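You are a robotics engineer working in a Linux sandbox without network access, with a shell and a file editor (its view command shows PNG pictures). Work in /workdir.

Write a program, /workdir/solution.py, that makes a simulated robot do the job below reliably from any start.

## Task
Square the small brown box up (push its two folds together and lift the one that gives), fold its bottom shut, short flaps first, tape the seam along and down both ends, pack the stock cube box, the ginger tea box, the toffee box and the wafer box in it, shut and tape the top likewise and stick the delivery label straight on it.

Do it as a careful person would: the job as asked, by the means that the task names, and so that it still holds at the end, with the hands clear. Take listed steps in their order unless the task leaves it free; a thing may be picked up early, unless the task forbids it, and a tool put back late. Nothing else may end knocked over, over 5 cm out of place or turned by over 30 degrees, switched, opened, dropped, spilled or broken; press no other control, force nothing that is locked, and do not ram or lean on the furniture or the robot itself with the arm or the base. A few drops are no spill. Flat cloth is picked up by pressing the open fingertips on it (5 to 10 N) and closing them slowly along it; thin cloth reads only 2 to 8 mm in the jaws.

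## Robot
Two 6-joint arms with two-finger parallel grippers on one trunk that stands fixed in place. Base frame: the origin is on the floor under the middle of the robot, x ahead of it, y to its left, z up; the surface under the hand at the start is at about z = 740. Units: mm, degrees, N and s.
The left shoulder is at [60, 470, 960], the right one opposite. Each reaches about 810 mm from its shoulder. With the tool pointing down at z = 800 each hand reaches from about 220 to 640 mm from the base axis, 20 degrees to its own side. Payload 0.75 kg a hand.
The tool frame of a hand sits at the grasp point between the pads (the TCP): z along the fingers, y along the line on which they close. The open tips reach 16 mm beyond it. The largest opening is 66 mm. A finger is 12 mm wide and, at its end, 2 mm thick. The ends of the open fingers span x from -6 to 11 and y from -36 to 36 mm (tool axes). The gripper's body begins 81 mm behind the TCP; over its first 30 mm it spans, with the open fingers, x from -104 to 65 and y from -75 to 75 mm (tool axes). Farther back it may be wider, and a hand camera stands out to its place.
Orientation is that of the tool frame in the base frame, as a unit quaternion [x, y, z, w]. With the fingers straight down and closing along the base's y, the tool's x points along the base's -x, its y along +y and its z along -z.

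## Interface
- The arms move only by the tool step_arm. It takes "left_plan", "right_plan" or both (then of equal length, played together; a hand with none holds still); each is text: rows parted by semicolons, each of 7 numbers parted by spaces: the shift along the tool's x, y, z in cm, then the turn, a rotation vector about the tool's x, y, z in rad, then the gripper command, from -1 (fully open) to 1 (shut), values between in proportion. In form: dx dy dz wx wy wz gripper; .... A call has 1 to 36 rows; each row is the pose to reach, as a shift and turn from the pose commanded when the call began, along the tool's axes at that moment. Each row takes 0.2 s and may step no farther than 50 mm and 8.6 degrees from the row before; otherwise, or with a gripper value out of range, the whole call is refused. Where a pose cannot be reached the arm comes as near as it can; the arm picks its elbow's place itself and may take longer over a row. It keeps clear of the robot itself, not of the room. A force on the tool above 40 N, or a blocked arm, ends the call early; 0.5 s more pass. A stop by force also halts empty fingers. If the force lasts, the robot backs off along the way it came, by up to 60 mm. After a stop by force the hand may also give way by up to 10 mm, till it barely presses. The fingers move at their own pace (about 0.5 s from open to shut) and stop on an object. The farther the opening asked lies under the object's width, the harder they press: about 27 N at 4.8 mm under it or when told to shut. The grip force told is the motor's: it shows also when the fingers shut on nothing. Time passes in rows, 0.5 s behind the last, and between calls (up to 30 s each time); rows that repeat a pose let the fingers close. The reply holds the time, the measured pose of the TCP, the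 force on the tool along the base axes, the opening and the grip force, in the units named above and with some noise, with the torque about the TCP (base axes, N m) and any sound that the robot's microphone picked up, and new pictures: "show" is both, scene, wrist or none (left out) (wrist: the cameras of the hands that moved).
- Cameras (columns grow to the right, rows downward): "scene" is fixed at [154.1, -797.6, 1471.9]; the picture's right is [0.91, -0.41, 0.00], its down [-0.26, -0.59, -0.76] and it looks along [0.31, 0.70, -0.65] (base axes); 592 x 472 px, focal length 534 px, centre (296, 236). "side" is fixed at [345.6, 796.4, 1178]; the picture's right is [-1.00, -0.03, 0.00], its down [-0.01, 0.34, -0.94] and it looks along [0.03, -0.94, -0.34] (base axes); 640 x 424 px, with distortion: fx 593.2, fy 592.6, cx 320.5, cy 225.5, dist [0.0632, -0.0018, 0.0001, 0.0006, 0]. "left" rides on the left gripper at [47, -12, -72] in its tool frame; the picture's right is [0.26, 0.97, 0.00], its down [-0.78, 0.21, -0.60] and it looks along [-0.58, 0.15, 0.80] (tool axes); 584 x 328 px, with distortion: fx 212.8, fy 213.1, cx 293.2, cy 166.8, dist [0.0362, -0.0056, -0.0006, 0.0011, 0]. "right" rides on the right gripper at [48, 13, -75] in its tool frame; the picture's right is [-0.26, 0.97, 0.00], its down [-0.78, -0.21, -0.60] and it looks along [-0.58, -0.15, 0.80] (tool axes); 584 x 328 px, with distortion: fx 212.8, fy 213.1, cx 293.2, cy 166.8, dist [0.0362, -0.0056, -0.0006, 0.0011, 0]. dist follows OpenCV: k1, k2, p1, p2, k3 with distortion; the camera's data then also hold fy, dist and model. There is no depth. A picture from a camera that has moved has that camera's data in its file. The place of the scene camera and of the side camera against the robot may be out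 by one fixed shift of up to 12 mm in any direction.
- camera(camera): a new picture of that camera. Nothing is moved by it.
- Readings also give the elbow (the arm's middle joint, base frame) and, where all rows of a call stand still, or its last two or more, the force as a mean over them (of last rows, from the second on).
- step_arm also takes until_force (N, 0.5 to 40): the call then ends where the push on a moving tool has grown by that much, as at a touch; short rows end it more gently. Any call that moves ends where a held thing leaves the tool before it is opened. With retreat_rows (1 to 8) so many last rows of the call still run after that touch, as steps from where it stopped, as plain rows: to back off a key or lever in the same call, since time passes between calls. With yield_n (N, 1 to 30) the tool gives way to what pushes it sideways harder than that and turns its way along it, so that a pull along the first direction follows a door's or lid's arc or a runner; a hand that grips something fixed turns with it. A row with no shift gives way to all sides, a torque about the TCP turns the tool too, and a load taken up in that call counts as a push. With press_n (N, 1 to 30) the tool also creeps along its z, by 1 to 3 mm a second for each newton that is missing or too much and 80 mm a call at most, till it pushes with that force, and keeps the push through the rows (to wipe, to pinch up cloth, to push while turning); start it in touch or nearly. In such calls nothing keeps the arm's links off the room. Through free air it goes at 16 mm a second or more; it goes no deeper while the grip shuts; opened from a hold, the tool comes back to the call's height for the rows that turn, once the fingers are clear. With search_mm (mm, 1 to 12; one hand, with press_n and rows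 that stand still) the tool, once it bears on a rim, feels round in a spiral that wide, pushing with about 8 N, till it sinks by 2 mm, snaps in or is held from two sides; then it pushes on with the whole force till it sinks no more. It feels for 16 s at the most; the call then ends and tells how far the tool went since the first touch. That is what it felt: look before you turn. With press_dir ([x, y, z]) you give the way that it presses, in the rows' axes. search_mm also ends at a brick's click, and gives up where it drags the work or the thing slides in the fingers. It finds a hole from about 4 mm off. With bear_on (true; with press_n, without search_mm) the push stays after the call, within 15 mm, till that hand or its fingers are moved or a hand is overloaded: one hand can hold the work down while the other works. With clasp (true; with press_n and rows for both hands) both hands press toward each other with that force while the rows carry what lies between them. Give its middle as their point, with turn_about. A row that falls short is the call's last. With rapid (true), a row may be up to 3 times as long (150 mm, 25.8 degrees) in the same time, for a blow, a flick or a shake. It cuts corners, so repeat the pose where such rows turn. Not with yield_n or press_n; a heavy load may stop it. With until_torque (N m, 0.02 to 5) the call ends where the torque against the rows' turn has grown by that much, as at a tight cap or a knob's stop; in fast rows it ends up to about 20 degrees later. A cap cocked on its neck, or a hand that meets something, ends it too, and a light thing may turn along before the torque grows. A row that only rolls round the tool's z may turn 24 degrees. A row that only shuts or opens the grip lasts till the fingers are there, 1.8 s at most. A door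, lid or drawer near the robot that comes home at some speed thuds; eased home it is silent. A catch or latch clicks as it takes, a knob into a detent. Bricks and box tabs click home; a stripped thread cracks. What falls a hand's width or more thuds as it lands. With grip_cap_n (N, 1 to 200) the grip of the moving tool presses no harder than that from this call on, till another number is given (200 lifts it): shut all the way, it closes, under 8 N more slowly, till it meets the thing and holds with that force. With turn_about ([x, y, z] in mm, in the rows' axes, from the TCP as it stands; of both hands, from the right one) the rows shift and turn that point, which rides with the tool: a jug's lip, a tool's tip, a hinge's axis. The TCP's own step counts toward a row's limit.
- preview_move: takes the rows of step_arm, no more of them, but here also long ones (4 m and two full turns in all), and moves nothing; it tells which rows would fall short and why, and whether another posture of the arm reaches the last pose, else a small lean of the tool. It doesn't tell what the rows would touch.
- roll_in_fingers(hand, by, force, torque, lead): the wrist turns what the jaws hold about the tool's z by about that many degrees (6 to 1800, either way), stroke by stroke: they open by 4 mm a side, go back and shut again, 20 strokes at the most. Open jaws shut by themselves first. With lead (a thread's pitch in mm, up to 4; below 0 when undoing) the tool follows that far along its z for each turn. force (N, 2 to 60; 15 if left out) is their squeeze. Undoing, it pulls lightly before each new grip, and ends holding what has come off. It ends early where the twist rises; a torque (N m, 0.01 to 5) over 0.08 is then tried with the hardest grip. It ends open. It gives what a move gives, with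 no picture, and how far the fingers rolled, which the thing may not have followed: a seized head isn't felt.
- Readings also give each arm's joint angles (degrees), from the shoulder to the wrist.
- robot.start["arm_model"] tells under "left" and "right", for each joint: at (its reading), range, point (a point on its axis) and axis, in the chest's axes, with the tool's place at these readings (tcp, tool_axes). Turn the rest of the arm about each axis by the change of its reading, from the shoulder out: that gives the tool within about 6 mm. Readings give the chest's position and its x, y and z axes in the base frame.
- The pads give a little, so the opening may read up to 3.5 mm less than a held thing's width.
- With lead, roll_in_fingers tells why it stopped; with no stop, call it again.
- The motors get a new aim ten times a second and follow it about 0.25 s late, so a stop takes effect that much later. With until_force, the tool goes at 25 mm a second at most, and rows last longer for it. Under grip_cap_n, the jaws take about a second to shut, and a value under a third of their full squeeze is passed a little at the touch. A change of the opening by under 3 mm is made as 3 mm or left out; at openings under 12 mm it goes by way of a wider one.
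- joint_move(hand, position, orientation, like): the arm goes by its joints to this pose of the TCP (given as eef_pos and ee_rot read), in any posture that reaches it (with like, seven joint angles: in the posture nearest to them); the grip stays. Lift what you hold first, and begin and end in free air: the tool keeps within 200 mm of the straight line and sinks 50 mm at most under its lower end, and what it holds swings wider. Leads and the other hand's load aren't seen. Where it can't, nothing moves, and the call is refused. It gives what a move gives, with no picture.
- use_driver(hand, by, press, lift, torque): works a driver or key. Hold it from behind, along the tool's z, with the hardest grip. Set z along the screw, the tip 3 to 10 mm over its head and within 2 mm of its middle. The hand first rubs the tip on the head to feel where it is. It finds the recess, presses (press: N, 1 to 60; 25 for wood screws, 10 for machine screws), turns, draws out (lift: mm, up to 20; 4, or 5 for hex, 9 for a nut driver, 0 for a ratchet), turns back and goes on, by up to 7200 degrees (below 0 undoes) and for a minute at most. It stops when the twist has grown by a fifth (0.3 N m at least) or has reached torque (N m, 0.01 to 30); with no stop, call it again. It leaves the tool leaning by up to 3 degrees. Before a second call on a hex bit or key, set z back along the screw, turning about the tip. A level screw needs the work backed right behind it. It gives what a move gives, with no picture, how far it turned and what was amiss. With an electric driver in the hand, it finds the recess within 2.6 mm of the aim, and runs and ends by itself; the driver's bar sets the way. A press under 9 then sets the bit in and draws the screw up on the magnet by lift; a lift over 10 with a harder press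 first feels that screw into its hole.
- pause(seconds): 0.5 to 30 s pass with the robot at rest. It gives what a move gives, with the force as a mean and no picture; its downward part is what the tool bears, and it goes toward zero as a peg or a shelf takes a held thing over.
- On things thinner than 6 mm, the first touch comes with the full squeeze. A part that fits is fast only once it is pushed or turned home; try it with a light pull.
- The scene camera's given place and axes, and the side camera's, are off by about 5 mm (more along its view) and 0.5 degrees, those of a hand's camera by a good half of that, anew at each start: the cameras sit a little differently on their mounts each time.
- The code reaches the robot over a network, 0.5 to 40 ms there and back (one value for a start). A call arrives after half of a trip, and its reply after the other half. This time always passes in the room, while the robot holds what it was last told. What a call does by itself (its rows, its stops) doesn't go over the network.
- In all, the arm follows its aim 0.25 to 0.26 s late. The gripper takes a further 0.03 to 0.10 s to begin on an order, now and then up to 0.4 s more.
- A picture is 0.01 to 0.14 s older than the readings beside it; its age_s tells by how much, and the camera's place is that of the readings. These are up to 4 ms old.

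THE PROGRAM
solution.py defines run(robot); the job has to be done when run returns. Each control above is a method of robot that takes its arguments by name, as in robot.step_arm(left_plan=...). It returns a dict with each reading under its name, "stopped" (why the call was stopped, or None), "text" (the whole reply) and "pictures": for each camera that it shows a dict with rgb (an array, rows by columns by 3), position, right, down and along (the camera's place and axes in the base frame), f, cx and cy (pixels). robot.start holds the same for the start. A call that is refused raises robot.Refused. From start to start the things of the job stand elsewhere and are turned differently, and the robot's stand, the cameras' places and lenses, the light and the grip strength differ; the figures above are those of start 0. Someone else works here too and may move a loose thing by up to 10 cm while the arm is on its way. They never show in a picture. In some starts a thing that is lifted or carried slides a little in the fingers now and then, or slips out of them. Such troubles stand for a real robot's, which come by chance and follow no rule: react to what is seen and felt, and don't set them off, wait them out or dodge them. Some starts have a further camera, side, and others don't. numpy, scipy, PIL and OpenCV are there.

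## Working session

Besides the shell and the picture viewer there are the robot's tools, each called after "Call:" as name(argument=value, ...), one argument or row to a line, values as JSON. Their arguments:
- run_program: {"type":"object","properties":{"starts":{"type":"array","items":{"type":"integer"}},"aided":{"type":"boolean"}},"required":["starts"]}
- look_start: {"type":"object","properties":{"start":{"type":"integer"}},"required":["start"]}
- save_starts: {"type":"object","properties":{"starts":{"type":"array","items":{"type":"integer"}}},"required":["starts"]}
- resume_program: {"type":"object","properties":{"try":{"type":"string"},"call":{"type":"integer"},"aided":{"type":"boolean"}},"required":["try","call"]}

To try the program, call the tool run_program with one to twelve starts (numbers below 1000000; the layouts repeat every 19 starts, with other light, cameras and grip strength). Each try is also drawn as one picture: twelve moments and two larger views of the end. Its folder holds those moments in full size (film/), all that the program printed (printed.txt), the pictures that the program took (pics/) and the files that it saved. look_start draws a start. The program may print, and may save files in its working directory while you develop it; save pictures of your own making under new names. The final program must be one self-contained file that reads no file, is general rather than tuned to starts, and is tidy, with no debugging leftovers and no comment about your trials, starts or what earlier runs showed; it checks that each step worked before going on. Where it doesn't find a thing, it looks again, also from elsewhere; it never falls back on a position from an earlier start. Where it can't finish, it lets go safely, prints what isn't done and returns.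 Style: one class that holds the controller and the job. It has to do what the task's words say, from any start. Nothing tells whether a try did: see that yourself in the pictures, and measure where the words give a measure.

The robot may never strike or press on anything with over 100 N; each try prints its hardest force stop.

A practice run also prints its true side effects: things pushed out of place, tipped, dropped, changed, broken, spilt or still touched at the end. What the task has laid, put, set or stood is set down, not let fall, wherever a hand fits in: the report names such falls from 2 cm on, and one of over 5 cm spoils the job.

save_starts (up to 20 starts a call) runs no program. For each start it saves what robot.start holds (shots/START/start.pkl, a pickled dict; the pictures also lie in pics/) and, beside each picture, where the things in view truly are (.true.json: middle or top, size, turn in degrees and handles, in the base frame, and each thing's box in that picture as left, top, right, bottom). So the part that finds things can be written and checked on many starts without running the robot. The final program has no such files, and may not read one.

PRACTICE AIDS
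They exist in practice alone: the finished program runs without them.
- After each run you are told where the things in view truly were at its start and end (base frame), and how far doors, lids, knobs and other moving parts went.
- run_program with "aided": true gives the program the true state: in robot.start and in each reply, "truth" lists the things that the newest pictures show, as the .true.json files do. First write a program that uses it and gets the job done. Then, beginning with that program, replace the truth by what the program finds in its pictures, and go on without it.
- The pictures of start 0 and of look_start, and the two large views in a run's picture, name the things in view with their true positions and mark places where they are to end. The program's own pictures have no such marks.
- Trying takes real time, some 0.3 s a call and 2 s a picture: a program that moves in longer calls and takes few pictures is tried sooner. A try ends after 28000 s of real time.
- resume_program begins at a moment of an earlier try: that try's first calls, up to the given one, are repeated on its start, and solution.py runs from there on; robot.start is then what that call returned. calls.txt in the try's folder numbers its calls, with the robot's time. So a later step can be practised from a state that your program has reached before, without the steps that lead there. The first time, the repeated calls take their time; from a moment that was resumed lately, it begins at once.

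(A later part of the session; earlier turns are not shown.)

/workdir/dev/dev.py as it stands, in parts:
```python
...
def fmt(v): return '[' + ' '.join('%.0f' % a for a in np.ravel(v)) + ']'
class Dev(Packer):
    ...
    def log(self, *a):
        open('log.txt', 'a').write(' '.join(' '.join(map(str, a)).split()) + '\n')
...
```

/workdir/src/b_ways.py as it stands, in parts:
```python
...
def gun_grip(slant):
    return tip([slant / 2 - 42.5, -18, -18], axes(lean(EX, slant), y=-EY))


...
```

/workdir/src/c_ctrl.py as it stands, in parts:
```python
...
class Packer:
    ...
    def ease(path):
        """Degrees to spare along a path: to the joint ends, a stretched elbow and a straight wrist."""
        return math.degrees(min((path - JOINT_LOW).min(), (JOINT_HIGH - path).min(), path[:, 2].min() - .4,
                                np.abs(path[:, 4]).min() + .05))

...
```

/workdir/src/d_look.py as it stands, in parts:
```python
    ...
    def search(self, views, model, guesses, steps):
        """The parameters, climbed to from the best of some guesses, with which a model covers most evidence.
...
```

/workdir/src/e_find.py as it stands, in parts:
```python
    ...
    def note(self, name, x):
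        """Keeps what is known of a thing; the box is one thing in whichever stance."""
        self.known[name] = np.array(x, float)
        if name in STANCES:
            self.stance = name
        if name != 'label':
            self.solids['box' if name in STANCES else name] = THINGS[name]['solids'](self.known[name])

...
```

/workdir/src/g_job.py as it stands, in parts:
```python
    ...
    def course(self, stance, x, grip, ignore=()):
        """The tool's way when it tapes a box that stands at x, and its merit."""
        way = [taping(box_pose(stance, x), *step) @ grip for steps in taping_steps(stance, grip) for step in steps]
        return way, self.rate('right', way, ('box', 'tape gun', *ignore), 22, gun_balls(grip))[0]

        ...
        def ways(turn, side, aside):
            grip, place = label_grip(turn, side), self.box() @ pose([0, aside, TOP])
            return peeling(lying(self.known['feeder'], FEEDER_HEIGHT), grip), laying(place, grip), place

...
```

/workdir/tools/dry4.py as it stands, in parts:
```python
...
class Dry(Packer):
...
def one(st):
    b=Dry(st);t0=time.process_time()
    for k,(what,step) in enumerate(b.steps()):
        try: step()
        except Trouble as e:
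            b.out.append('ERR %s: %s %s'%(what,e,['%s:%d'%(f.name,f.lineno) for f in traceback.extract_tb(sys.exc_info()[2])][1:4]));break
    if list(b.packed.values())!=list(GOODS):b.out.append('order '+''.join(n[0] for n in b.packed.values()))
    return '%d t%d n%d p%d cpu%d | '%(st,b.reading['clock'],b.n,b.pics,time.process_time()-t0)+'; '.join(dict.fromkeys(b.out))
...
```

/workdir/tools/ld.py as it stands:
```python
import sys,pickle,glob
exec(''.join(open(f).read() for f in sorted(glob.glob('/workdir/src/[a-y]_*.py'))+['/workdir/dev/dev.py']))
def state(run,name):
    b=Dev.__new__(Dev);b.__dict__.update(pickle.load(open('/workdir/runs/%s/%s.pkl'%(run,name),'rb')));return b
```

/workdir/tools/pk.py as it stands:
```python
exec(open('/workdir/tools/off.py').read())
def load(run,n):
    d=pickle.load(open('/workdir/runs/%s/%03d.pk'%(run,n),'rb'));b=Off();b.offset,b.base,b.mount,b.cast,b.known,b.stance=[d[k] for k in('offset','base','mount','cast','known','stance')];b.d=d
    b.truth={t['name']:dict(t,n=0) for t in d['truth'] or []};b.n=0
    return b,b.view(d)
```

```bash
cd /workdir && cat > /tmp/c2.py <<'E'
import glob,re,pickle,numpy as np
seen=set();R=[]
for r in sorted(glob.glob('/workdir/runs/0[456]*/log.txt')):
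    L=[l for l in open(r) if 'survey/adjust' in l]
    if len(L)<2: continue
    m=re.search(r'hits \[(.*?)\] of \[(.*?)\]',L[1]);h,o=[np.array(g.split(),float) for g in m.groups()]
    if m[1] in seen: continue
    seen.add(m[1])
    fs=sorted(glob.glob(r[:-7]+'*.pk'))[:len(h)]
    if len(fs)<len(h):continue
    D=[pickle.load(open(f,'rb')) for f in fs]
    for k in range(4,len(h)):
        d=D[k];q=np.degrees(d['q'][d['cam']]);p=np.degrees(D[k-1]['q'][d['cam']])
        R.append((abs(q[4]),q[4]*p[4]<0,h[k]/max(o[k],1),r.split('/')[-2],d['p']['age_s']))
A=np.array([r[:3] for r in R],float)
for a,b in ((0,15),(15,25),(25,40),(40,60),(60,130)):
    for c in (0,1):
        s=A[(A[:,0]>=a)&(A[:,0]<b)&(A[:,1]==c),2];print(a,b,c,len(s),np.round(np.sort(s)[:5],2),np.round(np.median(s),2))
print([(r[3],round(r[0]),int(r[1]),round(r[2],2),r[4]) for r in R if r[2]<.5])
print({r[3]:r[4] for r in R})
E
python3 /tmp/c2.py; sed -n 9,27p runs/060_start25/calls.txt | tr '\n' ';'; du -sh runs; df -h /workdir | tail -1
```

```text
0 15 0 5 [0.77 0.78 0.8  0.81 0.89] 0.8
0 15 1 8 [0.11 0.25 0.55 0.7  0.77] 0.73
15 25 0 15 [0.52 0.55 0.74 0.8  0.82] 0.85
15 25 1 10 [0.61 0.7  0.77 0.81 0.82] 0.83
25 40 0 13 [0.66 0.78 0.8  0.81 0.81] 0.83
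25 40 1 7 [0.17 0.72 0.76 0.78 0.83] 0.78
40 60 0 38 [0.65 0.7  0.71 0.73 0.73] 0.83
40 60 1 5 [0.72 0.76 0.8  0.82 0.93] 0.8
60 130 0 219 [0.43 0.44 0.52 0.54 0.56] 0.79
60 130 1 44 [0.31 0.58 0.63 0.67 0.69] 0.79
[('045_start9', 111, 1, np.float64(0.31), 0.081), ('060_start25', 36, 1, np.float64(0.17), 0.035), ('060_start25', 14, 1, np.float64(0.11), 0.025), ('060_start25', 12, 1, np.float64(0.25), 0.023), ('060_start25', 74, 0, np.float64(0.44), 0.033), ('060_start25', 86, 0, np.float64(0.43), 0.026)]
{'045_start1': 0.138, '045_start17': 0.042, '045_start4': 0.098, '045_start9': 0.081, '046_start1': 0.129, '046_start10': 0.031, '046_start4': 0.112, '052_start1': 0.112, '052_start10': 0.046, '052_start4': 0.098, '052_start5': 0.016, '053_start0': 0.037, '053_start1': 0.123, '053_start12': 0.102, '053_start5': 0.031, '054_start0': 0.035, '054_start1': 0.129, '054_start5': 0.036, '059_start1': 0.135, '059_start7': 0.041, '060_start21': 0.023, '060_start25': 0.026, '060_start27': 0.052, '060_start30': 0.106, '060_start35': 0.044, '060_start7': 0.044}
9 9.2 s step_arm;10 14.7 s step_arm;11 14.7 s camera;12 19.1 s step_arm;13 19.1 s camera;14 22.5 s step_arm;15 22.5 s camera;16 30.4 s step_arm;17 32.7 s step_arm;18 32.7 s camera;19 40.5 s step_arm;20 42.9 s step_arm;21 42.9 s camera;22 49.1 s step_arm;23 49.1 s camera;24 56.9 s step_arm;25 61.9 s step_arm;26 61.9 s camera;27 69.7 s step_arm;2.3G	runs
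/dev/vda        252G  3.7G   78G   5% /
```

```bash
cd /workdir && ./lg 060_start27 150 232 | cut -c1-200 | grep -v '^fit'
```

```text
151 take_gun/take:1180 R [392 -531 766] e[-2 -2 0] F[2 0 2] w44.2
152 take/jaws:1181 R [392 -531 765] e[-2 -2 -1] F[0 1 3] w22.1 g31 red t [433 -518 769] y0 t0
153 tape/take_gun:1557 R [415 -583 927] e[-1 -1 -5] F[0 0 -7] w21.8 red t [453 -568 913] y10 t50
154 reach/travel:906 R [595 -553 1130] e[0 1 -6] F[-5 1 -8] w21.8 red t [629 -539 1153] y4 t27
155 reach/travel:906 R [714 -356 1118] e[0 2 -5] F[-7 0 -4] w21.8 red t [704 -327 1084] y106 t101
156 reach/travel:906 R [618 -247 1022] e[-1 1 -4] F[-3 0 -2] w21.8 red t [597 -244 979] y149 t92
158 tape/roll:1563 R [612 -248 970] e[-1 0 -4] F[0 -1 -2] w21.8 phi 142 t89 roller [138 -12 13] fk [134 -1 10] box [3 -4 0]
159 tape/roll:1563 R [596 -245 970] e[4 -8 -4] F[12 -2 -5] w21.8 small [374 -51 866] y154 t90 phi 141 t89 roller [124 -13 11] fk [121 -3 6] box [0 -4 0]
> 159 heard: rip
160 tape/roll:1563 R [595 -244 1004] e[4 -7 -9] F[4 -1 -7] w21.8 phi 140 t89 roller [125 -14 42] fk [120 -3 40] box [-1 -4 0]
> 160 heard: rip, rip
161 tape/roll:1563 R [585 -234 1051] e[1 0 -10] F[-1 1 -6] w21.8 phi 136 t88 roller [117 -9 80] fk [112 -1 77] box [-1 -4 0]
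162 tape/roll:1563 R [527 -204 1098] e[1 0 -8] F[5 1 -5] w21.8 phi 113 t88 roller [106 -10 73] fk [104 0 69] box [-1 -4 0]
163 tape/roll:1563 R [453 -168 1106] e[0 1 4] F[5 1 2] w21.8 phi 104 t89 roller [51 -9 66] fk [52 3 62] box [-1 -4 0]
> 163 heard: rip, rip
164 seal/tape:1579 L [409 -78 933] e[1 -4 24] F[4 -4 17] w65.6
165 tape/roll:1563 R [325 -105 1105] e[1 1 3] F[4 1 1] w21.8 phi 105 t89 roller [-95 -7 66] fk [-93 2 62] box [0 -4 0]
> 165 heard: rip, rip, rip, rip
TROUBLE 165 shut and tape its bottom Trouble('a move is out of reach') ['seal:1614', 'tape:1581', 'roll:1787', 'roll:1563', 'move:876']
167 let_go:1693 L [428 -39 994] e[1 0 -6] F[0 1 -2] w65.6
168 let_go:1693 R [308 -147 1154] e[1 1 -7] F[0 2 -7] w21.8 red t [313 -159 1105] y161 t88
169 reach/travel:906 R [413 -483 1371] e[3 3 -5] F[-2 -1 -8] w21.8 red t [436 -444 1370] y58 t92
> 169 heard: snap
170 reach/travel:906 R [523 -496 1085] e[0 0 -2] F[-5 3 -7] w21.8 red t [569 -498 1101] y-10 t41
171 reach/travel:906 R [414 -582 929] e[-2 -1 -3] F[-1 0 -6] w21.8 red t [453 -566 911] y13 t53
172 put_back/put:1194 R [389 -537 799] e[-2 -2 -1] F[4 -1 -6] w21.8 red t [433 -525 798] y-1 t12
173 put/settle:1195 R [391 -536 799] e[0 -1 -1] F[4 -2 -6] w21.8 red t [435 -524 798] y-1 t12
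174 put_back/put:1196 R [393 -530 766] e[-1 0 0] F[0 -1 0] w21.8 red t [436 -517 769] y-1 t1
175 put/jaws:1198 R [393 -529 764] e[-1 0 -1] F[2 0 1] w43.8 g0
176 put_back/put:1199 R [392 -527 873] e[-1 2 -3] F[0 0 -3] w43.8
SAW inverted [341 -116 -26 1 89 87 89 87] error [1 4 0]
182 seal/shut:1528 L [325 -101 933] e[4 -5 22] F[2 -1 13] w65.6
SAW inverted [340 -114 -26 0 90 91 90 89] error [0 5 0]
SAW tape gun [439 -513 -1] error [3 4 0]
SAW tape gun [439 -514 -1] error [3 3 0]
190 take_gun/take:1177 R [395 -532 807] e[-2 0 -1] F[2 0 3] w43.8
191 take/settle:1178 R [395 -532 806] e[-3 -1 -2] F[0 -1 1] w43.8
193 take_gun/take:1180 R [396 -531 765] e[-2 0 0] F[1 -1 3] w43.8
194 take/jaws:1181 R [395 -531 765] e[-2 0 -1] F[1 -1 3] w21.8 g31
195 tape/take_gun:1557 R [419 -583 928] e[0 0 -4] F[-1 0 -8] w21.8 red t [458 -569 915] y10 t50
196 reach/travel:906 R [475 -708 1136] e[1 1 -4] F[-4 0 -6] w21.8 red t [514 -695 1122] y6 t59
197 reach/travel:906 R [637 -260 1033] e[-1 0 -4] F[-7 0 -3] w21.8 red t [617 -257 993] y147 t89
198 reach/travel:906 R [616 -244 1020] e[-2 0 -5] F[-7 0 -4] w21.8 red t [595 -243 979] y155 t89
200 tape/roll:1563 R [606 -246 969] e[-2 -1 -3] F[1 -2 -2] w21.8 phi 142 t90 roller [137 -9 16] fk [133 -2 11] box [2 -5 0]
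201 tape/roll:1563 R [591 -243 969] e[4 -8 -3] F[12 -3 -6] w21.8 small [372 -50 866] y153 t90 phi 140 t90 roller [126 -13 8] fk [121 -2 7] box [0 -5 0]
> 201 heard: rip
202 tape/roll:1563 R [590 -243 1005] e[4 -8 -7] F[4 -2 -8] w21.8 phi 140 t90 roller [126 -13 44] fk [120 -3 43] box [0 -5 0]
> 202 heard: rip, rip
203 tape/roll:1563 R [579 -231 1050] e[0 0 -8] F[0 0 -7] w21.8 phi 136 t90 roller [115 -9 81] fk [111 -1 78] box [0 -5 0]
204 tape/roll:1563 R [523 -203 1096] e[1 0 -6] F[6 1 -5] w21.8 phi 113 t90 roller [108 -7 73] fk [105 -1 70] box [0 -5 0]
205 tape/roll:1563 R [450 -169 1103] e[0 0 3] F[5 0 1] w21.8 phi 104 t91 roller [52 -8 66] fk [52 2 63] box [0 -5 0]
> 205 heard: rip, rip
206 seal/tape:1579 L [406 -76 933] e[1 -5 24] F[5 -4 16] w65.6
207 tape/roll:1563 R [321 -105 1102] e[1 0 3] F[4 2 0] w21.8 phi 104 t90 roller [-92 -7 65] fk [-93 2 62] box [0 -5 0]
> 207 heard: rip, rip, rip, rip
208 tape/roll:1563 R [151 -31 1097] e[-1 0 -5] F[1 -5 -5] w21.8 phi 58 t91 roller [-133 -9 59] fk [-132 -2 58] box [0 -5 0]
> 208 heard: rip
209 tape/roll:1563 R [71 15 1005] e[-1 -1 -4] F[1 -4 -3] w21.8 phi 19 t91 roller [-129 4 48] fk [-131 0 53] box [0 -5 0]
210 tape/roll:1563 R [80 10 1004] e[-9 3 -2] F[-8 5 -6] w22.1 small [372 -54 866] y155 t90 phi 21 t92 roller [-123 -2 39] fk [-122 2 48] box [4 -9 0]
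> 210 heard: rip
211 tape/roll:1563 R [81 9 969] e[-8 2 0] F[-5 2 -1] w22.1 phi 22 t92 roller [-124 -2 3] fk [-120 3 15] box [5 -9 0]
> 211 heard: rip
212 tape/roll:1563 R [160 -35 1042] e[-3 2 0] F[-3 6 -4] w22.1 phi 61 t93 roller [-133 -3 -4] fk [-123 1 3] box [5 -9 0]
213 tape/roll:1563 R [132 -22 1082] e[0 -1 -5] F[0 0 -7] w22.1 phi 60 t93 roller [-160 -5 38] fk [-152 -2 44] box [5 -9 0]
214 seal/tape:1586 L [442 4 1008] e[1 1 -6] F[-1 0 -2] w65.6
215 reach/travel:906 R [460 -257 1430] e[5 2 -7] F[0 2 -7] w21.8 red t [449 -223 1401] y107 t102
> 215 heard: snap
216 reach/travel:906 R [431 -248 1000] e[-1 0 -4] F[2 0 -2] w21.8 red t [440 -225 1039] y56 t54
217 reach/travel:906 R [418 -584 930] e[-2 0 -2] F[-6 4 -5] w21.8 red t [459 -568 913] y10 t51
218 put_back/put:1194 R [393 -538 799] e[-2 -1 -2] F[5 -2 -6] w21.8 red t [438 -526 798] y-1 t12
219 put/settle:1195 R [393 -538 799] e[-2 0 -2] F[4 -1 -7] w21.8
220 put_back/put:1196 R [396 -532 766] e[-1 -1 0] F[1 0 0] w21.8 red t [442 -520 770] y-2 t1
221 put/jaws:1198 R [396 -532 765] e[-1 -1 -1] F[1 -1 1] w43.8 g0
222 put_back/put:1199 R [396 -531 873] e[-2 0 -3] F[-1 -1 -3] w43.8
HUE 1 [0 49 48 48 50 48]
HUE 0 [0 0 0 0 18 6 -5 -17 -27 -33 -33 -28 -18 -9 3 15 26 40 49 0]
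HUE 0 [0 0 0 47 40 36 29 21 13 7 3 0 2 5 12 19 27 35 43 52]
TROUBLE 228 shut and tape its bottom Trouble('the tape has gaps') ['seal:1616']
```

```bash
cd /workdir && ./lg 060_start27 378 392 | cut -c1-200 | grep -v '^fit';  ./lg 060_start27 470 540 'xxx' | cut -c1-190 | grep -v '^fit'
```

```text
378 lift_goods/take:1180 L [401 81 768] e[0 1 -2] F[2 0 2]
379 take/jaws:1181 L [400 82 766] e[-1 2 -4] F[2 -2 3] w48.0 g6
380 shift_goods/lift_goods:1223 L [402 81 873] e[0 1 -7] F[-1 1 -4] w48.0 toffe [404 78 862] y-75 t0
381 reach/travel:906 L [268 2 872] e[1 1 -4] F[3 -7 -1] w48.0 toffe [271 1 862] y14 t1
382 shift_goods/put:1194 L [267 2 809] e[0 1 0] F[1 -1 1] w48.0 toffe [270 1 798] y14 t0
383 put/settle:1195 L [267 2 807] e[-1 1 -2] F[0 -1 2] w48.3 toffe [270 1 756] y14 t0
384 shift_goods/put:1196 L [266 2 798] e[-1 1 32] F[0 1 0] w20.5
> 384 stopped in row 2 (left hand): the held thing left the tool
TROUBLE 384 pack the third of the goods Trouble('stopped in row 2 (left hand): the held thing left the tool
387 put_back/put:1194 L [406 76 810] e[4 -4 15] F[2 -1 2]
388 put/settle:1195 L [402 81 795] e[1 1 0] F[1 -1 2]
389 put_back/put:1196 L [402 80 769] e[1 0 -1] F[1 -1 1]
390 put/jaws:1198 L [402 80 767] e[1 0 -3] F[1 -2 1] g0
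391 put_back/put:1199 L [404 78 890] e[3 -2 10] F[-1 0 -3]
470 put/settle:1195 R [413 -189 816] e[-2 0 -4] F[1 0 1] w53.1
471 pack/put:1196 R [414 -185 786] e[-2 2 -1] F[-1 0 3] w52.8 wafer [422 -186 775] y-2 t18
472 put/jaws:1198 R [414 -184 786] e[-2 3 -1] F[0 -1 2] w62.7 g0 small [378 -143 792] y-2 t90 ginge [425 -266 767] y0 t0 toffe [328 -258 763] y177 t0 wafer [421 -182 769] y-2 t7
473 pack/put:1199 R [405 -211 979] e[-1 1 -6] F[-1 0 -3] w63.0 wafer [420 -185 766] y-1 t0
MARK 9 call 474
475 see/travel:1077 R [210 -402 1083] e[1 1 0] F[2 1 2]
SAW upright [377 -214 -2 0 1 -16 1 -24] error [1 5 0]
477 reach/travel:906 L [382 -72 902] e[1 -2 17] F[-2 4 2]
478 reach/travel:906 R [371 -358 884] e[-1 0 0] F[1 0 2]
479 fold_in/bend_long_flaps:1433 L [381 -81 912] e[0 -3 14] F[4 -5 -2] R [371 -350 895] e[-2 1 -3] F[-3 2 1] btf -6 ftf -11
480 see/travel:1077 R [289 -405 985] e[1 1 -1] F[4 0 0]
SAW upright [378 -212 -2 -1 1 3 -1 3] error [2 7 0]
482 reach/travel:906 L [382 -89 880] e[1 -4 17] F[-4 5 2]
483 reach/travel:906 R [428 -362 851] e[-2 -2 -3] F[-3 1 2]
484 reach/travel:906 R [372 -342 856] e[-2 -1 -3] F[-3 1 1]
485 fold_in/slide:1423 L [381 -113 856] e[1 -3 18] F[-3 5 2] R [371 -317 832] e[-4 -1 -1] F[-3 0 4]
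486 slide/settle:1424 L [381 -112 841] e[1 -2 2] F[-5 4 2] R [375 -315 832] e[0 0 -1] F[-4 0 2]
487 fold_in/slide:1425 L [384 -121 837] e[4 2 -1] F[-4 12 2] R [376 -307 832] e[0 -3 -2] F[1 -10 2] small [379 -139 792] y-2 t90 stock [325 -172 762] y-3 t0 ginge [424 -264 767] y1 t0 toffe 
488 fold_in/slide:1426 L [421 -24 911] e[1 -2 13] F[6 -6 -1] R [307 -249 892] e[-2 1 -2] F[1 1 -4] small [396 -69 792] y-26 t90 stock [334 -77 762] y-27 t0 ginge [387 -202 767] y-23 t0 toffe
489 see/travel:1077 R [244 -352 1084] e[0 1 -1] F[2 1 -2]
SAW upright [363 -132 -26 -1 1 -7 1 -1] error [1 6 0]
491 park/travel:897 L [298 452 1093] e[-2 2 3] F[3 0 2]
492 reach/travel:906 R [293 -99 959] e[-1 0 -2] F[-3 -4 -2]
493 reach/travel:906 R [248 -74 959] e[-1 1 -3] F[-4 -5 -1]
494 fold_in/fold:1479 R [248 -74 925] e[-1 1 -1] F[1 1 2]
495 fold_in/fold:1480 R [299 -98 830] e[2 -1 1] F[4 1 4] ltf 124 small [393 -68 792] y-26 t90 stock [331 -76 762] y-27 t0 ginge [384 -200 767] y-23 t0 toffe [300 -152 763] y152 t0 wafer [414
496 shut/fold_in:1496 R [309 -103 951] e[-1 0 -5] F[-1 -1 -3] ltf 63 small [391 -68 792] y-26 t90 stock [329 -76 762] y-27 t0 toffe [298 -153 763] y153 t0
497 see/travel:1077 R [237 -281 1075] e[-1 2 -1] F[2 2 2]
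SAW upright [358 -131 -26 -1 0 -8 68 -4] error [0 6 0]
499 reach/travel:906 R [472 -182 958] e[-2 2 -4] F[-3 -3 -1]
500 fold_in/fold:1479 R [471 -181 923] e[-2 2 -3] F[1 1 2]
501 fold_in/fold:1480 R [419 -157 827] e[-6 4 -1] F[-6 -2 3] rtf 126
502 shut/fold_in:1496 R [410 -154 950] e[-3 1 -6] F[0 0 -3] rtf 64 small [393 -68 792] y-26 t90 toffe [300 -154 763] y153 t0
503 see/travel:1077 R [200 -273 1098] e[1 0 0] F[2 2 3]
SAW upright [360 -130 -26 -1 67 -9 67 -9] error [0 7 0]
505 reach/travel:906 L [383 -59 983] e[0 0 15] F[-4 4 1]
506 reach/travel:906 R [331 -48 1209] e[-31 122 242] F[-3 -4 -1]
> 506 right hand out of reach, approached as far as the arm can: row 20 (row 20: the arm can't take that pose from this posture; short by 7.0 mm and 3.0 degrees)
TROUBLE 506 shut and tape the top Trouble('it was out of reach') ['seal:1613', 'shut:1519', 'fold_in:1505', 'together:1262', 'reach:906', 'travel:892', 'play:1790', 'play:850']
508 park/travel:897 L [299 453 1092] e[-1 3 2] F[3 -1 1]
509 park/travel:897 R [302 -448 1093] e[2 2 3] F[3 1 1]
510 see/travel:1077 R [250 -293 1075] e[2 1 5] F[0 0 3]
SAW upright [360 -131 -25 -1 66 -8 67 -9] error [0 7 1]
512 reach/travel:906 L [417 -12 913] e[0 -2 16] F[-5 4 1]
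513 reach/travel:906 R [306 -246 903] e[4 6 6] F[1 1 3]
514 fold_in/bend_long_flaps:1433 L [420 -9 910] e[2 -2 13] F[6 -5 -2] R [306 -250 904] e[5 5 6] F[3 1 -3] ftf -8 small [396 -62 792] y-26 t90 stock [333 -71 762] y-27 t0 ginge [387 -195 767]
515 see/travel:1077 R [246 -375 1081] e[0 1 3] F[1 1 -3]
SAW upright [362 -124 -25 0 66 -3 67 4] error [0 7 1]
517 park/travel:897 L [298 452 1093] e[-2 2 3] F[2 0 3]
518 reach/travel:906 L [386 -53 984] e[0 -1 16] F[-5 4 1]
519 reach/travel:906 R [485 -342 1210] e[0 -4 4] F[-4 -4 -2]
520 reach/travel:906 R [362 -161 972] e[2 4 9] F[-2 -2 -1]
521 shut/fold_in:1506 R [363 -159 883] e[4 6 10] F[1 1 1]
522 shut/fold_in:1507 R [364 -158 848] e[8 6 12] F[4 -1 5] w65.3 ltf 84 rtf 85 small [390 -60 792] y-27 t90 stock [328 -67 762] y-28 t0 ginge [380 -193 767] y-24 t0 toffe [295 -143 763] y152
523 shut/fold_in:1508 L [386 -53 954] e[1 -1 18] F[1 -1 1]
524 shut/fold_in:1509 L [364 -107 925] e[4 2 23] F[-6 15 5] ftf -6
525 shut/fold_in:1510 R [320 -142 963] e[2 4 6] F[0 0 -4] ftf -8 ltf 63 rtf 64
526 shut/fold_in:1511 L [348 -140 898] e[-1 -10 52] F[-9 13 20] w65.6 ftf 6 small [391 -62 792] y-27 t90 stock [328 -69 762] y-28 t0 ginge [380 -195 767] y-24 t0 toffe [296 -146 763] y151 t0
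527 shut/fold_in:1512 L [339 99 1015] e[1 -1 9] F[3 -4 0] ftf -9
528 see/travel:1077 R [220 -322 1071] e[2 3 5] F[2 2 3]
SAW upright [356 -126 -26 0 85 43 85 1] error [-1 6 1]
530 reach/travel:906 R [288 -145 1253] e[-59 57 289] F[-2 -2 -1]
> 530 right hand out of reach, approached as far as the arm can: row 14 (row 14: the arm can't take that pose from this posture; short by 16.0 mm and 6.0 degrees)
TROUBLE 530 shut and tape the top Trouble('it was out of reach') ['seal:1613', 'shut:1522', 'fold:1478', 'reach:906', 'travel:892', 'play:1790', 'play:850']
532 park/travel:897 L [298 452 1093] e[-2 2 3] F[3 0 2]
533 park/travel:897 R [304 -449 1094] e[4 1 4] F[4 1 2]
534 see/travel:1077 R [172 -262 1092] e[3 1 6] F[2 3 2]
SAW upright [357 -125 -27 0 85 42 85 -7] error [1 6 0]
536 reach/travel:906 R [369 -228 977] e[4 5 11] F[-5 -5 -2]
537 shut/fold:1479 R [369 -228 941] e[4 5 11] F[1 0 1]
538 shut/fold:1480 R [405 -173 936] e[11 4 82] F[-5 -6 -1] btf -4 small [417 -17 792] y-25 t90 stock [354 -28 762] y-25 t0 ginge [411 -151 767] y-22 t0 toffe [325 -106 763] y154 t0 wafer [43
> 538 stopped in row 17 (right hand): the force on the tool passed its limit at 43 N (the readings are from after the stop)
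TROUBLE 538 shut and tape the top Trouble('stopped in row 17 (right hand): the force on the tool passed its limit at 43 N (the readings are from after the stop)
540 park/travel:897 L [298 452 1093] e[-2 2 3] F[-1 -1 0]
```

```bash
cd /workdir && python3 - <<'E'
import pickle,glob
for st in (35,21,25,27,30,7):
    out=[]
    for f in sorted(glob.glob('runs/060_start%d/*.pk'%st))[:30]:
        for t in pickle.load(open(f,'rb'))['truth'] or []:
            if t['name']=='red tape gun' and (not out or out[-1][1:]!=(t['centre'],t['yaw'])): out.append((f[-6:-3],t['centre'],t['yaw']))
    print(st,out[:4],pickle.load(open('tools/layouts.pkl','rb'))[st%19]['tape gun'])
E
cat tools/layouts.py | cut -c1-250; grep -A1 joint_move runs/004_start14/calls.txt | grep joint | head -20 | cut -d' ' -f2 | tr '\n' ' '
```

```text
35 [('045', [575.0, -647.0, 769.0], 26.0)] [ 416.68767481 -565.9215724     5.        ]
21 [('016', [401.0, -591.0, 769.0], 5.0)] [ 401. -591.    5.]
25 [('013', [394.0, -576.0, 769.0], 27.0)] [ 394. -576.   27.]
27 [('004', [433.0, -515.0, 769.0], -1.0)] [ 430.72229439 -513.89572636   -1.02954335]
30 [('004', [346.0, -496.0, 769.0], 3.0)] [ 344.34210694 -483.80533543    2.27651166]
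7 [('004', [509.0, -475.0, 769.0], 21.0)] [ 540. -480.   20.]
exec(open('/workdir/tools/off.py').read())
out={};ims=[]
for s in range(19):
    b=Off(s);st=b.robot.start;T={}
    for f in glob.glob('shots/%d/pics/*.true.json'%s):
        for t in json.load(open(f))['things']: T[t['name']]=t
    F=true_flat(T);K={'flat':np.r_[apply(F,[185,0,0])[:2],heading(F[:,0])]}
    for n in GOODS: K[n]=np.r_[T[n]['centre'][:2],T[n]['yaw'],0]
    t=T['delivery label'];K['feeder']=np.r_[t['centre'][:2],t['yaw']+90]
    views=[]
    for cam in st['pictures']:
        if cam in('left',):continue
        p=st['pictures'][cam];v=dict(focus=np.array([p['f'],p.get('fy',p['f'])]),centre=np.array([p['cx'],p['cy']])-.5,C=pose(p['position'],np.c_[p['right'],p['down'],p['along']]))
        lens=np.vstack([np.column_stack([np.diag(v['focus']),v['centre']]),UP]);rgb=cv2.undistort(p['rgb'],lens,np.array(p.get('dist',[0]*5),float)).astype(np.float32)
        v.update(rgb=rgb,colours=classify(rgb,colour_cast(rgb)),layers=[*cv2.split(chroma(rgb,.4)),rgb[...,1]/500])
        if cam=='scene':views.append(v)
    b.camera=lambda v:v['C']
    for n,area in {'tape gun':((200,-850),(780,-200),(-30,0,30,60)),'leaflet':((550,-750),(1100,250),(-30,0,30))}.items():
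        g=b.spot(views,n,*area);K[n]=b.fit(views,n,g)[0] if g else np.r_[K['flat'][:2]+[20,-320],5] if n=='tape gun' else np.r_[700,-250,0]
    G={0:(491,-566,17),2:(401,-591,5),4:(417,-492,0),6:(394,-576,27),9:(566,-408,18),10:(423,-497,3),14:(414,-486,10),15:(414,-553,21),3:(400,-500,5),7:(540,-480,20)}
    if s in G:K['tape gun']=np.array(G[s],float)
    print(s,K['tape gun'],K['leaflet']);out[s]=K
    ims.append(draw(b,views[0],[THINGS[n]['model'](x) for n,x in K.items()]))
pickle.dump(out,open('tools/layouts.pkl','wb'));mont(ims,5,'view/a.png',.5)
1.5 4.4 7.7 10.4 13.7 19.1 23.2 27.1 31.5 35.1 39.9 42.1 44.6 50.7 53.7 57.3 60.6 63.7 67.7 72.5 
```

```bash
cd /workdir && ./lg 060_start30 128 215 | grep -E 'roll|> |shut:|tape:|SAW inv' | sed -E 's/tape.roll:[0-9]+ R \[[-0-9 ]+\] //; s/small \[[-0-9 ]+\] //' | cut -c1-170; echo; ./lg 059_start1 0 999 | grep -E 'roll|> |shut:15[23]|tape:' | sed -E 's/tape.roll:[0-9]+ R \[[-0-9 ]+\] //; s/(small|stock|ginge|toffe|wafer) \[[-0-9 ]+\] y-?[0-9]+ t[0-9]+//g' | cut -c1-170 | tr '\n' '~' | sed -E 's/~> [0-9]+ heard:/ </g' | tr '~' '\n'
```

```text
143 e[-3 0 -4] F[0 -2 -2] w21.8 phi 142 t90 roller [125 2 22] fk [133 -2 10] box [-7 -3 0]
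144 e[4 -7 -5] F[12 -1 -6] w21.8 y157 t90 phi 141 t90 roller [112 -1 16] fk [119 -3 6] box [-14 -3 0]
> 144 heard: rip
145 e[4 -7 -8] F[5 -2 -7] w21.8 phi 139 t90 roller [113 -1 50] fk [120 -3 41] box [-14 -3 0]
> 145 heard: rip
146 e[0 1 -10] F[0 1 -6] w21.8 phi 136 t90 roller [104 1 84] fk [112 0 76] box [-14 -3 0]
> 146 heard: rip
147 e[2 2 -8] F[6 1 -5] w21.8 phi 113 t90 roller [95 3 77] fk [104 0 69] box [-14 -3 0]
148 e[1 2 0] F[5 1 -1] w21.8 phi 103 t90 roller [41 3 65] fk [52 3 59] box [-14 -3 0]
> 148 heard: rip
149 seal/tape:1579 L [405 -80 935] e[1 -4 26] F[2 -3 15]
> 149 heard: rip
150 e[0 1 1] F[5 1 0] w21.8 phi 104 t91 roller [-103 -2 66] fk [-93 2 60] box [-14 -3 0]
> 150 heard: rip, rip, rip, rip
151 e[1 -1 -5] F[1 -5 -3] w21.8 phi 53 t90 roller [-141 -6 56] fk [-129 -2 57] box [-14 -3 0]
> 151 heard: rip
152 e[-1 0 -3] F[1 -3 -3] w21.8 phi 19 t90 roller [-140 -4 50] fk [-131 0 55] box [-14 -3 0]
153 e[-7 1 -5] F[-6 5 -7] w22.1 y164 t90 phi 21 t90 roller [-133 -10 38] fk [-119 1 47] box [-2 -14 0]
> 153 heard: rip
154 e[-7 2 -2] F[-5 2 -1] w21.8 phi 21 t90 roller [-132 -8 5] fk [-119 3 14] box [-2 -14 0]
155 e[-4 2 -4] F[-4 5 -4] w22.1 phi 60 t88 roller [-140 -13 -2] fk [-122 1 -1] box [-2 -14 0]
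> 155 heard: snap
156 e[0 0 -8] F[0 0 -7] w22.1 phi 60 t88 roller [-169 -15 40] fk [-152 -1 41] box [-2 -14 0]
157 seal/tape:1586 L [435 -2 1007] e[-1 -2 -6] F[4 -3 0]
SAW inverted [339 -143 -16 1 87 90 90 89] error [4 -8 0]
178 seal/shut:1528 L [318 -132 935] e[3 -5 25] F[1 -2 14]
SAW inverted [343 -136 -16 -1 90 90 90 90] error [8 0 0]
196 e[-1 0 -5] F[0 1 -3] w21.8 phi 143 t88 roller [125 -1 21] fk [134 -2 10] box [-8 -2 0]
197 e[5 -7 -7] F[12 -1 -6] w21.8 y164 t90 phi 140 t88 roller [113 -3 11] fk [120 -4 3] box [-13 -2 0]
> 197 heard: rip
198 e[4 -6 -9] F[5 -1 -7] w21.8 phi 140 t88 roller [112 -4 47] fk [119 -3 40] box [-14 -2 0]
> 198 heard: rip, rip
199 e[0 1 -10] F[2 1 -6] w21.8 phi 136 t88 roller [103 -1 82] fk [112 0 76] box [-14 -2 0]
200 e[1 1 -8] F[6 2 -4] w21.8 phi 112 t87 roller [95 1 74] fk [104 0 69] box [-14 -2 0]
201 e[0 0 2] F[5 1 2] w21.8 phi 103 t88 roller [40 1 65] fk [51 2 61] box [-14 -2 0]
> 201 heard: rip, rip
202 seal/tape:1579 L [401 -86 935] e[1 -4 26] F[1 -1 14]
203 e[1 0 4] F[5 2 2] w21.8 phi 104 t89 roller [-106 -3 66] fk [-93 4 64] box [-14 -2 0]
> 203 heard: rip, rip, rip, rip
204 e[0 1 -5] F[2 0 -3] w21.8 phi 59 t89 roller [-143 -8 55] fk [-131 0 58] box [-14 -2 0]
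> 204 heard: rip
205 e[-2 1 -5] F[0 -1 -3] w21.8 phi 19 t89 roller [-141 -7 45] fk [-133 0 51] box [-14 -2 0]
206 e[-7 2 -4] F[-6 4 -6] w22.1 y171 t90 phi 21 t90 roller [-132 -15 37] fk [-120 3 48] box [-1 -15 0]
> 206 heard: rip
207 e[-7 2 -2] F[-5 1 -1] w22.1 phi 21 t90 roller [-131 -14 4] fk [-119 4 13] box [0 -15 0]
208 e[-4 2 -2] F[-4 5 -3] w22.1 phi 61 t87 roller [-140 -20 -2] fk [-122 2 1] box [0 -15 0]
> 208 heard: snap
209 e[1 0 -7] F[0 1 -8] w22.1 phi 60 t87 roller [-171 -23 38] fk [-152 -2 42] box [0 -15 0]
210 seal/tape:1586 L [425 -3 1008] e[2 0 -5] F[5 -4 0]

130 e[-1 -1 -4] F[0 0 -2] w21.8 phi 141 t89 roller [140 -1 16] fk [140 -2 11] box [0 5 0]
131 e[5 -10 -3] F[12 -2 -6] w21.8  phi 139 t90 roller [124 -5 9] fk [122 -3 7] box [-2 4 0] < rip
132 e[4 -8 -9] F[4 -2 -7] w22.1 phi 138 t90 roller [123 -6 41] fk [121 -4 40] box [-2 4 0] < rip, rip
133 e[0 1 -8] F[0 0 -7] w22.1 phi 134 t90 roller [114 -2 77] fk [112 0 77] box [-2 4 0]
134 e[0 0 -7] F[6 0 -4] w22.1 phi 111 t89 roller [103 -2 72] fk [104 -2 70] box [-2 4 0]
135 e[1 -1 4] F[5 1 1] w21.8 phi 103 t91 roller [48 2 66] fk [53 2 63] box [-2 4 0] < rip, rip
136 seal/tape:1533 L [406 -84 934] e[0 -5 25] F[2 -2 14]
137 e[1 1 5] F[3 1 1] w21.8 phi 103 t91 roller [-98 2 66] fk [-94 5 65] box [-2 4 0] < rip, rip, rip, rip
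138 e[1 1 -5] F[0 -3 -4] w21.8 phi 52 t90 roller [-136 -1 55] fk [-129 -1 57] box [-2 4 0]
139 e[1 0 -3] F[2 -3 -2] w21.8 phi 18 t89 roller [-135 -3 49] fk [-129 0 54] box [-2 4 0]
140 e[-6 1 -4] F[-6 6 -6] w21.8  phi 18 t90 roller [-125 -2 43] fk [-118 1 49] box [2 3 0] < rip
141 e[-7 2 -1] F[-4 2 -2] w21.8 phi 18 t90 roller [-124 -1 10] fk [-119 2 15] box [2 3 0] < rip, rip
142 e[-3 1 -3] F[-3 5 -4] w22.1 phi 58 t90 roller [-129 -5 -2] fk [-121 -1 0] box [2 3 0] < snap
143 e[1 1 -7] F[-1 1 -8] w22.1 phi 58 t89 roller [-172 -6 34] fk [-162 -1 37] box [2 3 0]
144 seal/tape:1540 L [439 -4 1006] e[0 -1 -8] F[6 -5 0]
391 e[-2 -2 -4] F[1 0 -3] w21.8 phi 141 t90 roller [142 -3 16] fk [140 -3 10] box [1 1 0]
392 e[5 -10 -3] F[13 -2 -6] w22.4 phi 138 t90 roller [127 -5 6] fk [122 -4 6] box [1 1 0] < rip
393 e[4 -8 -7] F[9 -1 -7] w22.4 phi 136 t90 roller [128 -6 37] fk [121 -4 41] box [1 1 0] < rip, rip
394 e[-1 -1 -8] F[8 1 -6] w22.6 phi 132 t90 roller [118 -4 74] fk [112 -2 78] box [1 1 0]
395 e[0 -2 -8] F[6 1 -6] w22.1 phi 111 t91 roller [105 1 72] fk [105 -3 69] box [1 1 0]
396 e[1 0 3] F[6 1 0] w21.8 phi 103 t92 roller [47 6 66] fk [52 2 62] box [1 1 0] < rip, rip
397 seal/tape:1533 L [420 -74 859] e[2 -5 24] F[-4 3 14] w65.8
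398 e[1 0 4] F[4 2 0] w21.8 phi 103 t92 roller [-96 4 65] fk [-93 4 64] box [1 1 0] < rip, rip, rip, rip
399 e[1 -1 -5] F[0 -4 -4] w21.8 phi 54 t93 roller [-134 2 56] fk [-128 -2 57] box [1 1 0]
400 e[1 -1 -2] F[2 -4 -1] w21.8 phi 15 t86 roller [-133 1 52] fk [-129 -2 56] box [1 1 0]
401 e[-10 2 0] F[-7 6 -6] w21.8 phi 16 t87 roller [-126 2 48] fk [-121 3 53] box [1 1 0] < rip
402 e[-7 1 -1] F[-5 -1 -1] w22.1 phi 21 t81 roller [-126 0 8] fk [-119 1 15] box [1 1 0] < rip
403 e[-3 1 -2] F[-3 5 -6] w22.1 phi 59 t93 roller [-132 -3 -2] fk [-121 0 1] box [1 1 0] < snap
404 e[0 0 -5] F[0 0 -7] w22.1 phi 60 t92 roller [-176 -4 34] fk [-163 -2 38] box [1 1 0]
405 seal/tape:1540 L [438 9 932] e[0 -1 -7] F[6 -4 -2] w65.8
```

```bash
cd /workdir && for r in 054_start0 054_start5 059_start1 060_start7 060_start27 060_start30; do echo $r $(python3 -c "
import pickle;d=pickle.load(open('runs/$r/m3.pkl','rb'));print(d.get('bench'),d.get('filling'))"); grep -E 'SAW (inverted|upright)|slide/settle|MARK (4|9|10)' runs/$r/log.txt | sed -E 's/.*slide.*/SLIDE/; s/SAW [a-z]* \[([-0-9]+ [-0-9]+ [-0-9]+) .*/(\1)/; s/MARK ([0-9]+).*/\nM\1/' | uniq | tr '\n' ' ' | sed 's/ M9/\nM9/'; echo; done; cat > /tmp/c3.py <<'E'
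exec(open('/workdir/tools/dry4.py').read().split("def one(")[0])
b=Dry(1)
for stance in ('inverted','upright'):
  print(stance,'rows x 335..395, cols y -105..-195, blocks yaw -16 -22 -28 -34')
  for x in range(335,400,15):
    print(x,' | '.join(' '.join('%3d'%max(-99,b.course(stance,np.r_[x,y,a,np.zeros(5)],gun_grip(13))[1]) for y in range(-105,-200,-15)) for a in (-16,-22,-28,-34)))
E
python3 /tmp/c3.py
```

```text
054_start0 [ 390. -146. -6.] [ 370. -235. 0.]
(386 -136 -1) (387 -136 -1) (388 -139 -2) (379 -141 -2) (370 -142 -3) (369 -137 -6)  M4 (369 -139 -5) (374 -234 -1) (374 -235 -1) (374 -232 -1) (376 -232 -1) (375 -231 -1) (376 -231 -1) 
M9 (375 -232 -1) SLIDE (397 -146 -7) (396 -145 -7) (396 -146 -7) (389 -146 -7) (385 -140 -6)  M10 (384 -142 -6) 
054_start5 [ 390. -146. -6.] [ 370. -235. 0.]
(387 -133 -1) (388 -133 -1) (385 -138 -3) (373 -140 -2) (360 -130 -3) (360 -128 -5)  M4 (360 -126 -5) (376 -233 -1) (377 -232 -1) (376 -233 -2) (376 -233 -1) (376 -232 -2) (377 -233 -2) 
M9 (377 -232 -2) SLIDE (396 -144 -7) (396 -141 -9) (387 -144 -7) (391 -144 -6) (380 -135 -7) (380 -133 -7)  M10 (379 -134 -7) 
059_start1 [ 365. -135. -22.] [ 370. -235. 0.]
(358 -121 -16) (360 -123 -16) (353 -133 -24) (355 -134 -23) (340 -124 -24) (341 -123 -25)  M4 (341 -127 -24) (376 -234 -3) (375 -234 -3) (375 -233 -3) (373 -234 -3) (373 -235 -3) 
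M9 (367 -234 -3) SLIDE (370 -134 -22) (372 -131 -23) (369 -134 -22) (372 -135 -22) (366 -123 -21) (365 -122 -21)  M10 (365 -124 -21) 
060_start7 [ 365. -135. -22.] [ 370. -235. 6.]
(355 -123 -17) (357 -122 -17) (354 -126 -19) (348 -125 -19) SLIDE (365 -136 -25) (357 -134 -23) (353 -133 -24) (354 -130 -24) (356 -131 -24)  M4 
060_start27 [ 365. -135. -26.] [ 370. -220. 0.]
(363 -122 -21) (362 -121 -22) (356 -126 -26) (356 -128 -25) (343 -119 -25) (342 -116 -26) (341 -116 -26) (340 -114 -26) (340 -118 -24) (339 -120 -24)  M4 (340 -121 -22) (375 -217 -1) (375 -216 -2) (376 -217 -2) (375 -218 -2) (375 -217 -2) (376 -216 -2) 
M9 (377 -214 -2) (378 -212 -2) SLIDE (363 -132 -26) (358 -131 -26) (360 -130 -26) (360 -131 -25) (362 -124 -25) (356 -126 -26) (357 -125 -27)  M10 
060_start30 [ 365. -135. -22.] [ 355. -190. 0.]
(364 -124 -17) (364 -123 -17) (360 -133 -22) (352 -132 -22) (333 -132 -22) (341 -123 -23) (339 -143 -16) (343 -136 -16) (344 -154 -9) (345 -150 -9)  M4 
inverted rows x 335..395, cols y -105..-195, blocks yaw -16 -22 -28 -34
335  21  20  20  19  18  17 -99 |  20  20  19  19  18  17  16 |  22  21  21  20  19  18  17 |  23  22  22  21  21  20  19
350  21  21  21  20  19  18 -99 |  20  20  20  20  19  18  17 |  21  21  20  20  19  18  17 |  22  22  22  21  21  20  19
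365  17  18  19  19  19  20  19 |  21  21  21  20  20  19  18 |  21  21  20  20  19  19  18 |  22  22  22  21  21  20  19
380 -99 -99 -32 -15  -6  -2  -1 |  21  21  21  21  21  20  19 |  21  21  20  20  20  19  19 |  22  22  21  21  21  20  19
395 -99 -99 -99 -99 -99 -99 -99 |  19  19  19  20  20  20  20 |  20  21  21  21  20  20  20 |  21  21  21  21  20  20  19
upright rows x 335..395, cols y -105..-195, blocks yaw -16 -22 -28 -34
335 -56 -55 -55 -55 -55 -54 -55 | -29 -29 -29 -29 -29 -29 -29 |  -1  -1  -1  -1  -1  -1  -1 |  18  18  18  18  18  18  18
350   4   4   5   5   5   5   5 |  16  16  16  16  16  16  16 |  21  21  21  21  21  21  21 |  21  21  21  21  21  21  21
365  -4   0   1   3   5   6   6 |  15  16  16  16  16  16  16 |  21  21  21  21  21  21  21 |  21  21  21  21  21  21  21
380 -99 -99 -99 -99 -99 -99 -99 |  12  12  12  13  13  13  12 |  19  19  19  19  19  19  19 |  21  21  21  21  21  21  21
395 -99 -99 -99 -99 -99 -99 -99 |   1   3   5   6   6   6   5 |  16  16  17  17  16  16  16 |  21  21  21  21  21  21  21
```

```bash
cd /workdir && grep gun_in_hand runs/0{59,60}*/log.txt | sed -E 's/runs.(.*).log.txt:fit ([0-9]+) [^ ]*/\1 \2/'; cat > /tmp/c4.py <<'E'
exec(open('/workdir/tools/pk.py').read())
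for n in (157,166,199):
    b,v=load('060_start27',157);d=pickle.load(open('/workdir/runs/060_start27/%d.pk'%n,'rb'));print(n,fmt(np.degrees(d['q']['right'])))
for k,x in b.known.items(): b.note(k,x)
b.note('inverted',b.known['inverted'])
for s in (15,11,7):
  way,m=b.course('inverted',b.known['inverted'],gun_grip(s))
  for p in b.ways('right',way): print(s,m,b.ease(p),fmt(np.degrees(p[0])),fmt(np.degrees(p.min(0))),fmt(np.degrees(p.max(0))))
print(np.degrees(p[::5]).round())
E
python3 /tmp/c4.py
```

```text
059_start1 128 [-0.2 6.5 -0.6] hits [55] of [109] doubt 0.2
059_start1 389 [-0.4 6.1 -0.4] hits [53] of [104] doubt 0.2
060_start27 157 [ 2.9 3.9 -4.7] hits [31] of [99] doubt 0.3
060_start27 199 [-0.9 6. 1. ] hits [46] of [109] doubt 0.2
060_start27 252 [ 0.2 6.1 -0.4] hits [39] of [104] doubt 0.2
060_start30 142 [-0. 2.7 1.1] hits [32] of [101] doubt 0.2
060_start30 195 [-0.2 -0.8 -2.4] hits [39] of [103] doubt 0.3
060_start30 249 [0.7 2.7 0.5] hits [35] of [109] doubt 0.2
060_start7 136 [ 7.7 -5. -30.3] hits [36] of [75] doubt 0.9
060_start7 159 [ 5.9 -2.9 -23.8] hits [31] of [77] doubt 1.1
060_start7 192 [ 7.5 -4.9 -35. ] hits [37] of [80] doubt 0.7
157 [3 38 72 -92 -70 122]
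166 [43 -13 122 -94 -23 99]
199 [3 38 73 -92 -70 122]
15 18.26275289027858 8.413174063226808 [3 38 73 -92 -70 122] [3 -18 73 -94 -70 -119] [107 41 134 73 -6 122]
11 23.115755840379784 13.220163919911885 [3 36 77 -87 -67 118] [3 -17 77 -87 -68 -115] [106 40 133 68 -10 118]
7 24.943492339882475 19.811548689217304 [3 35 81 -82 -65 114] [3 -16 81 -82 -66 -111] [105 39 135 60 -17 114]
[[   3.   35.   81.  -82.  -65.  114.]
 [   5.   34.   91.  -77.  -65.  104.]
 [   8.   19.   96.  -81.  -58.   97.]
 [  18.    5.  112.  -74.  -48.   71.]
 [  39.  -10.  129.  -53.  -32.   55.]
 [  57.  -15.  131.  -20.  -19.   20.]
 [  70.  -16.  130.   27.  -18.  -35.]
 [  89.   -9.  128.   57.  -35.  -84.]
 [ 103.   10.  125.   59.  -58. -108.]
 [ 102.   19.  128.   53.  -65. -102.]
 [  93.    2.  133.   49.  -49.  -81.]
 [  93.   -6.  128.   59.  -40.  -83.]]
```

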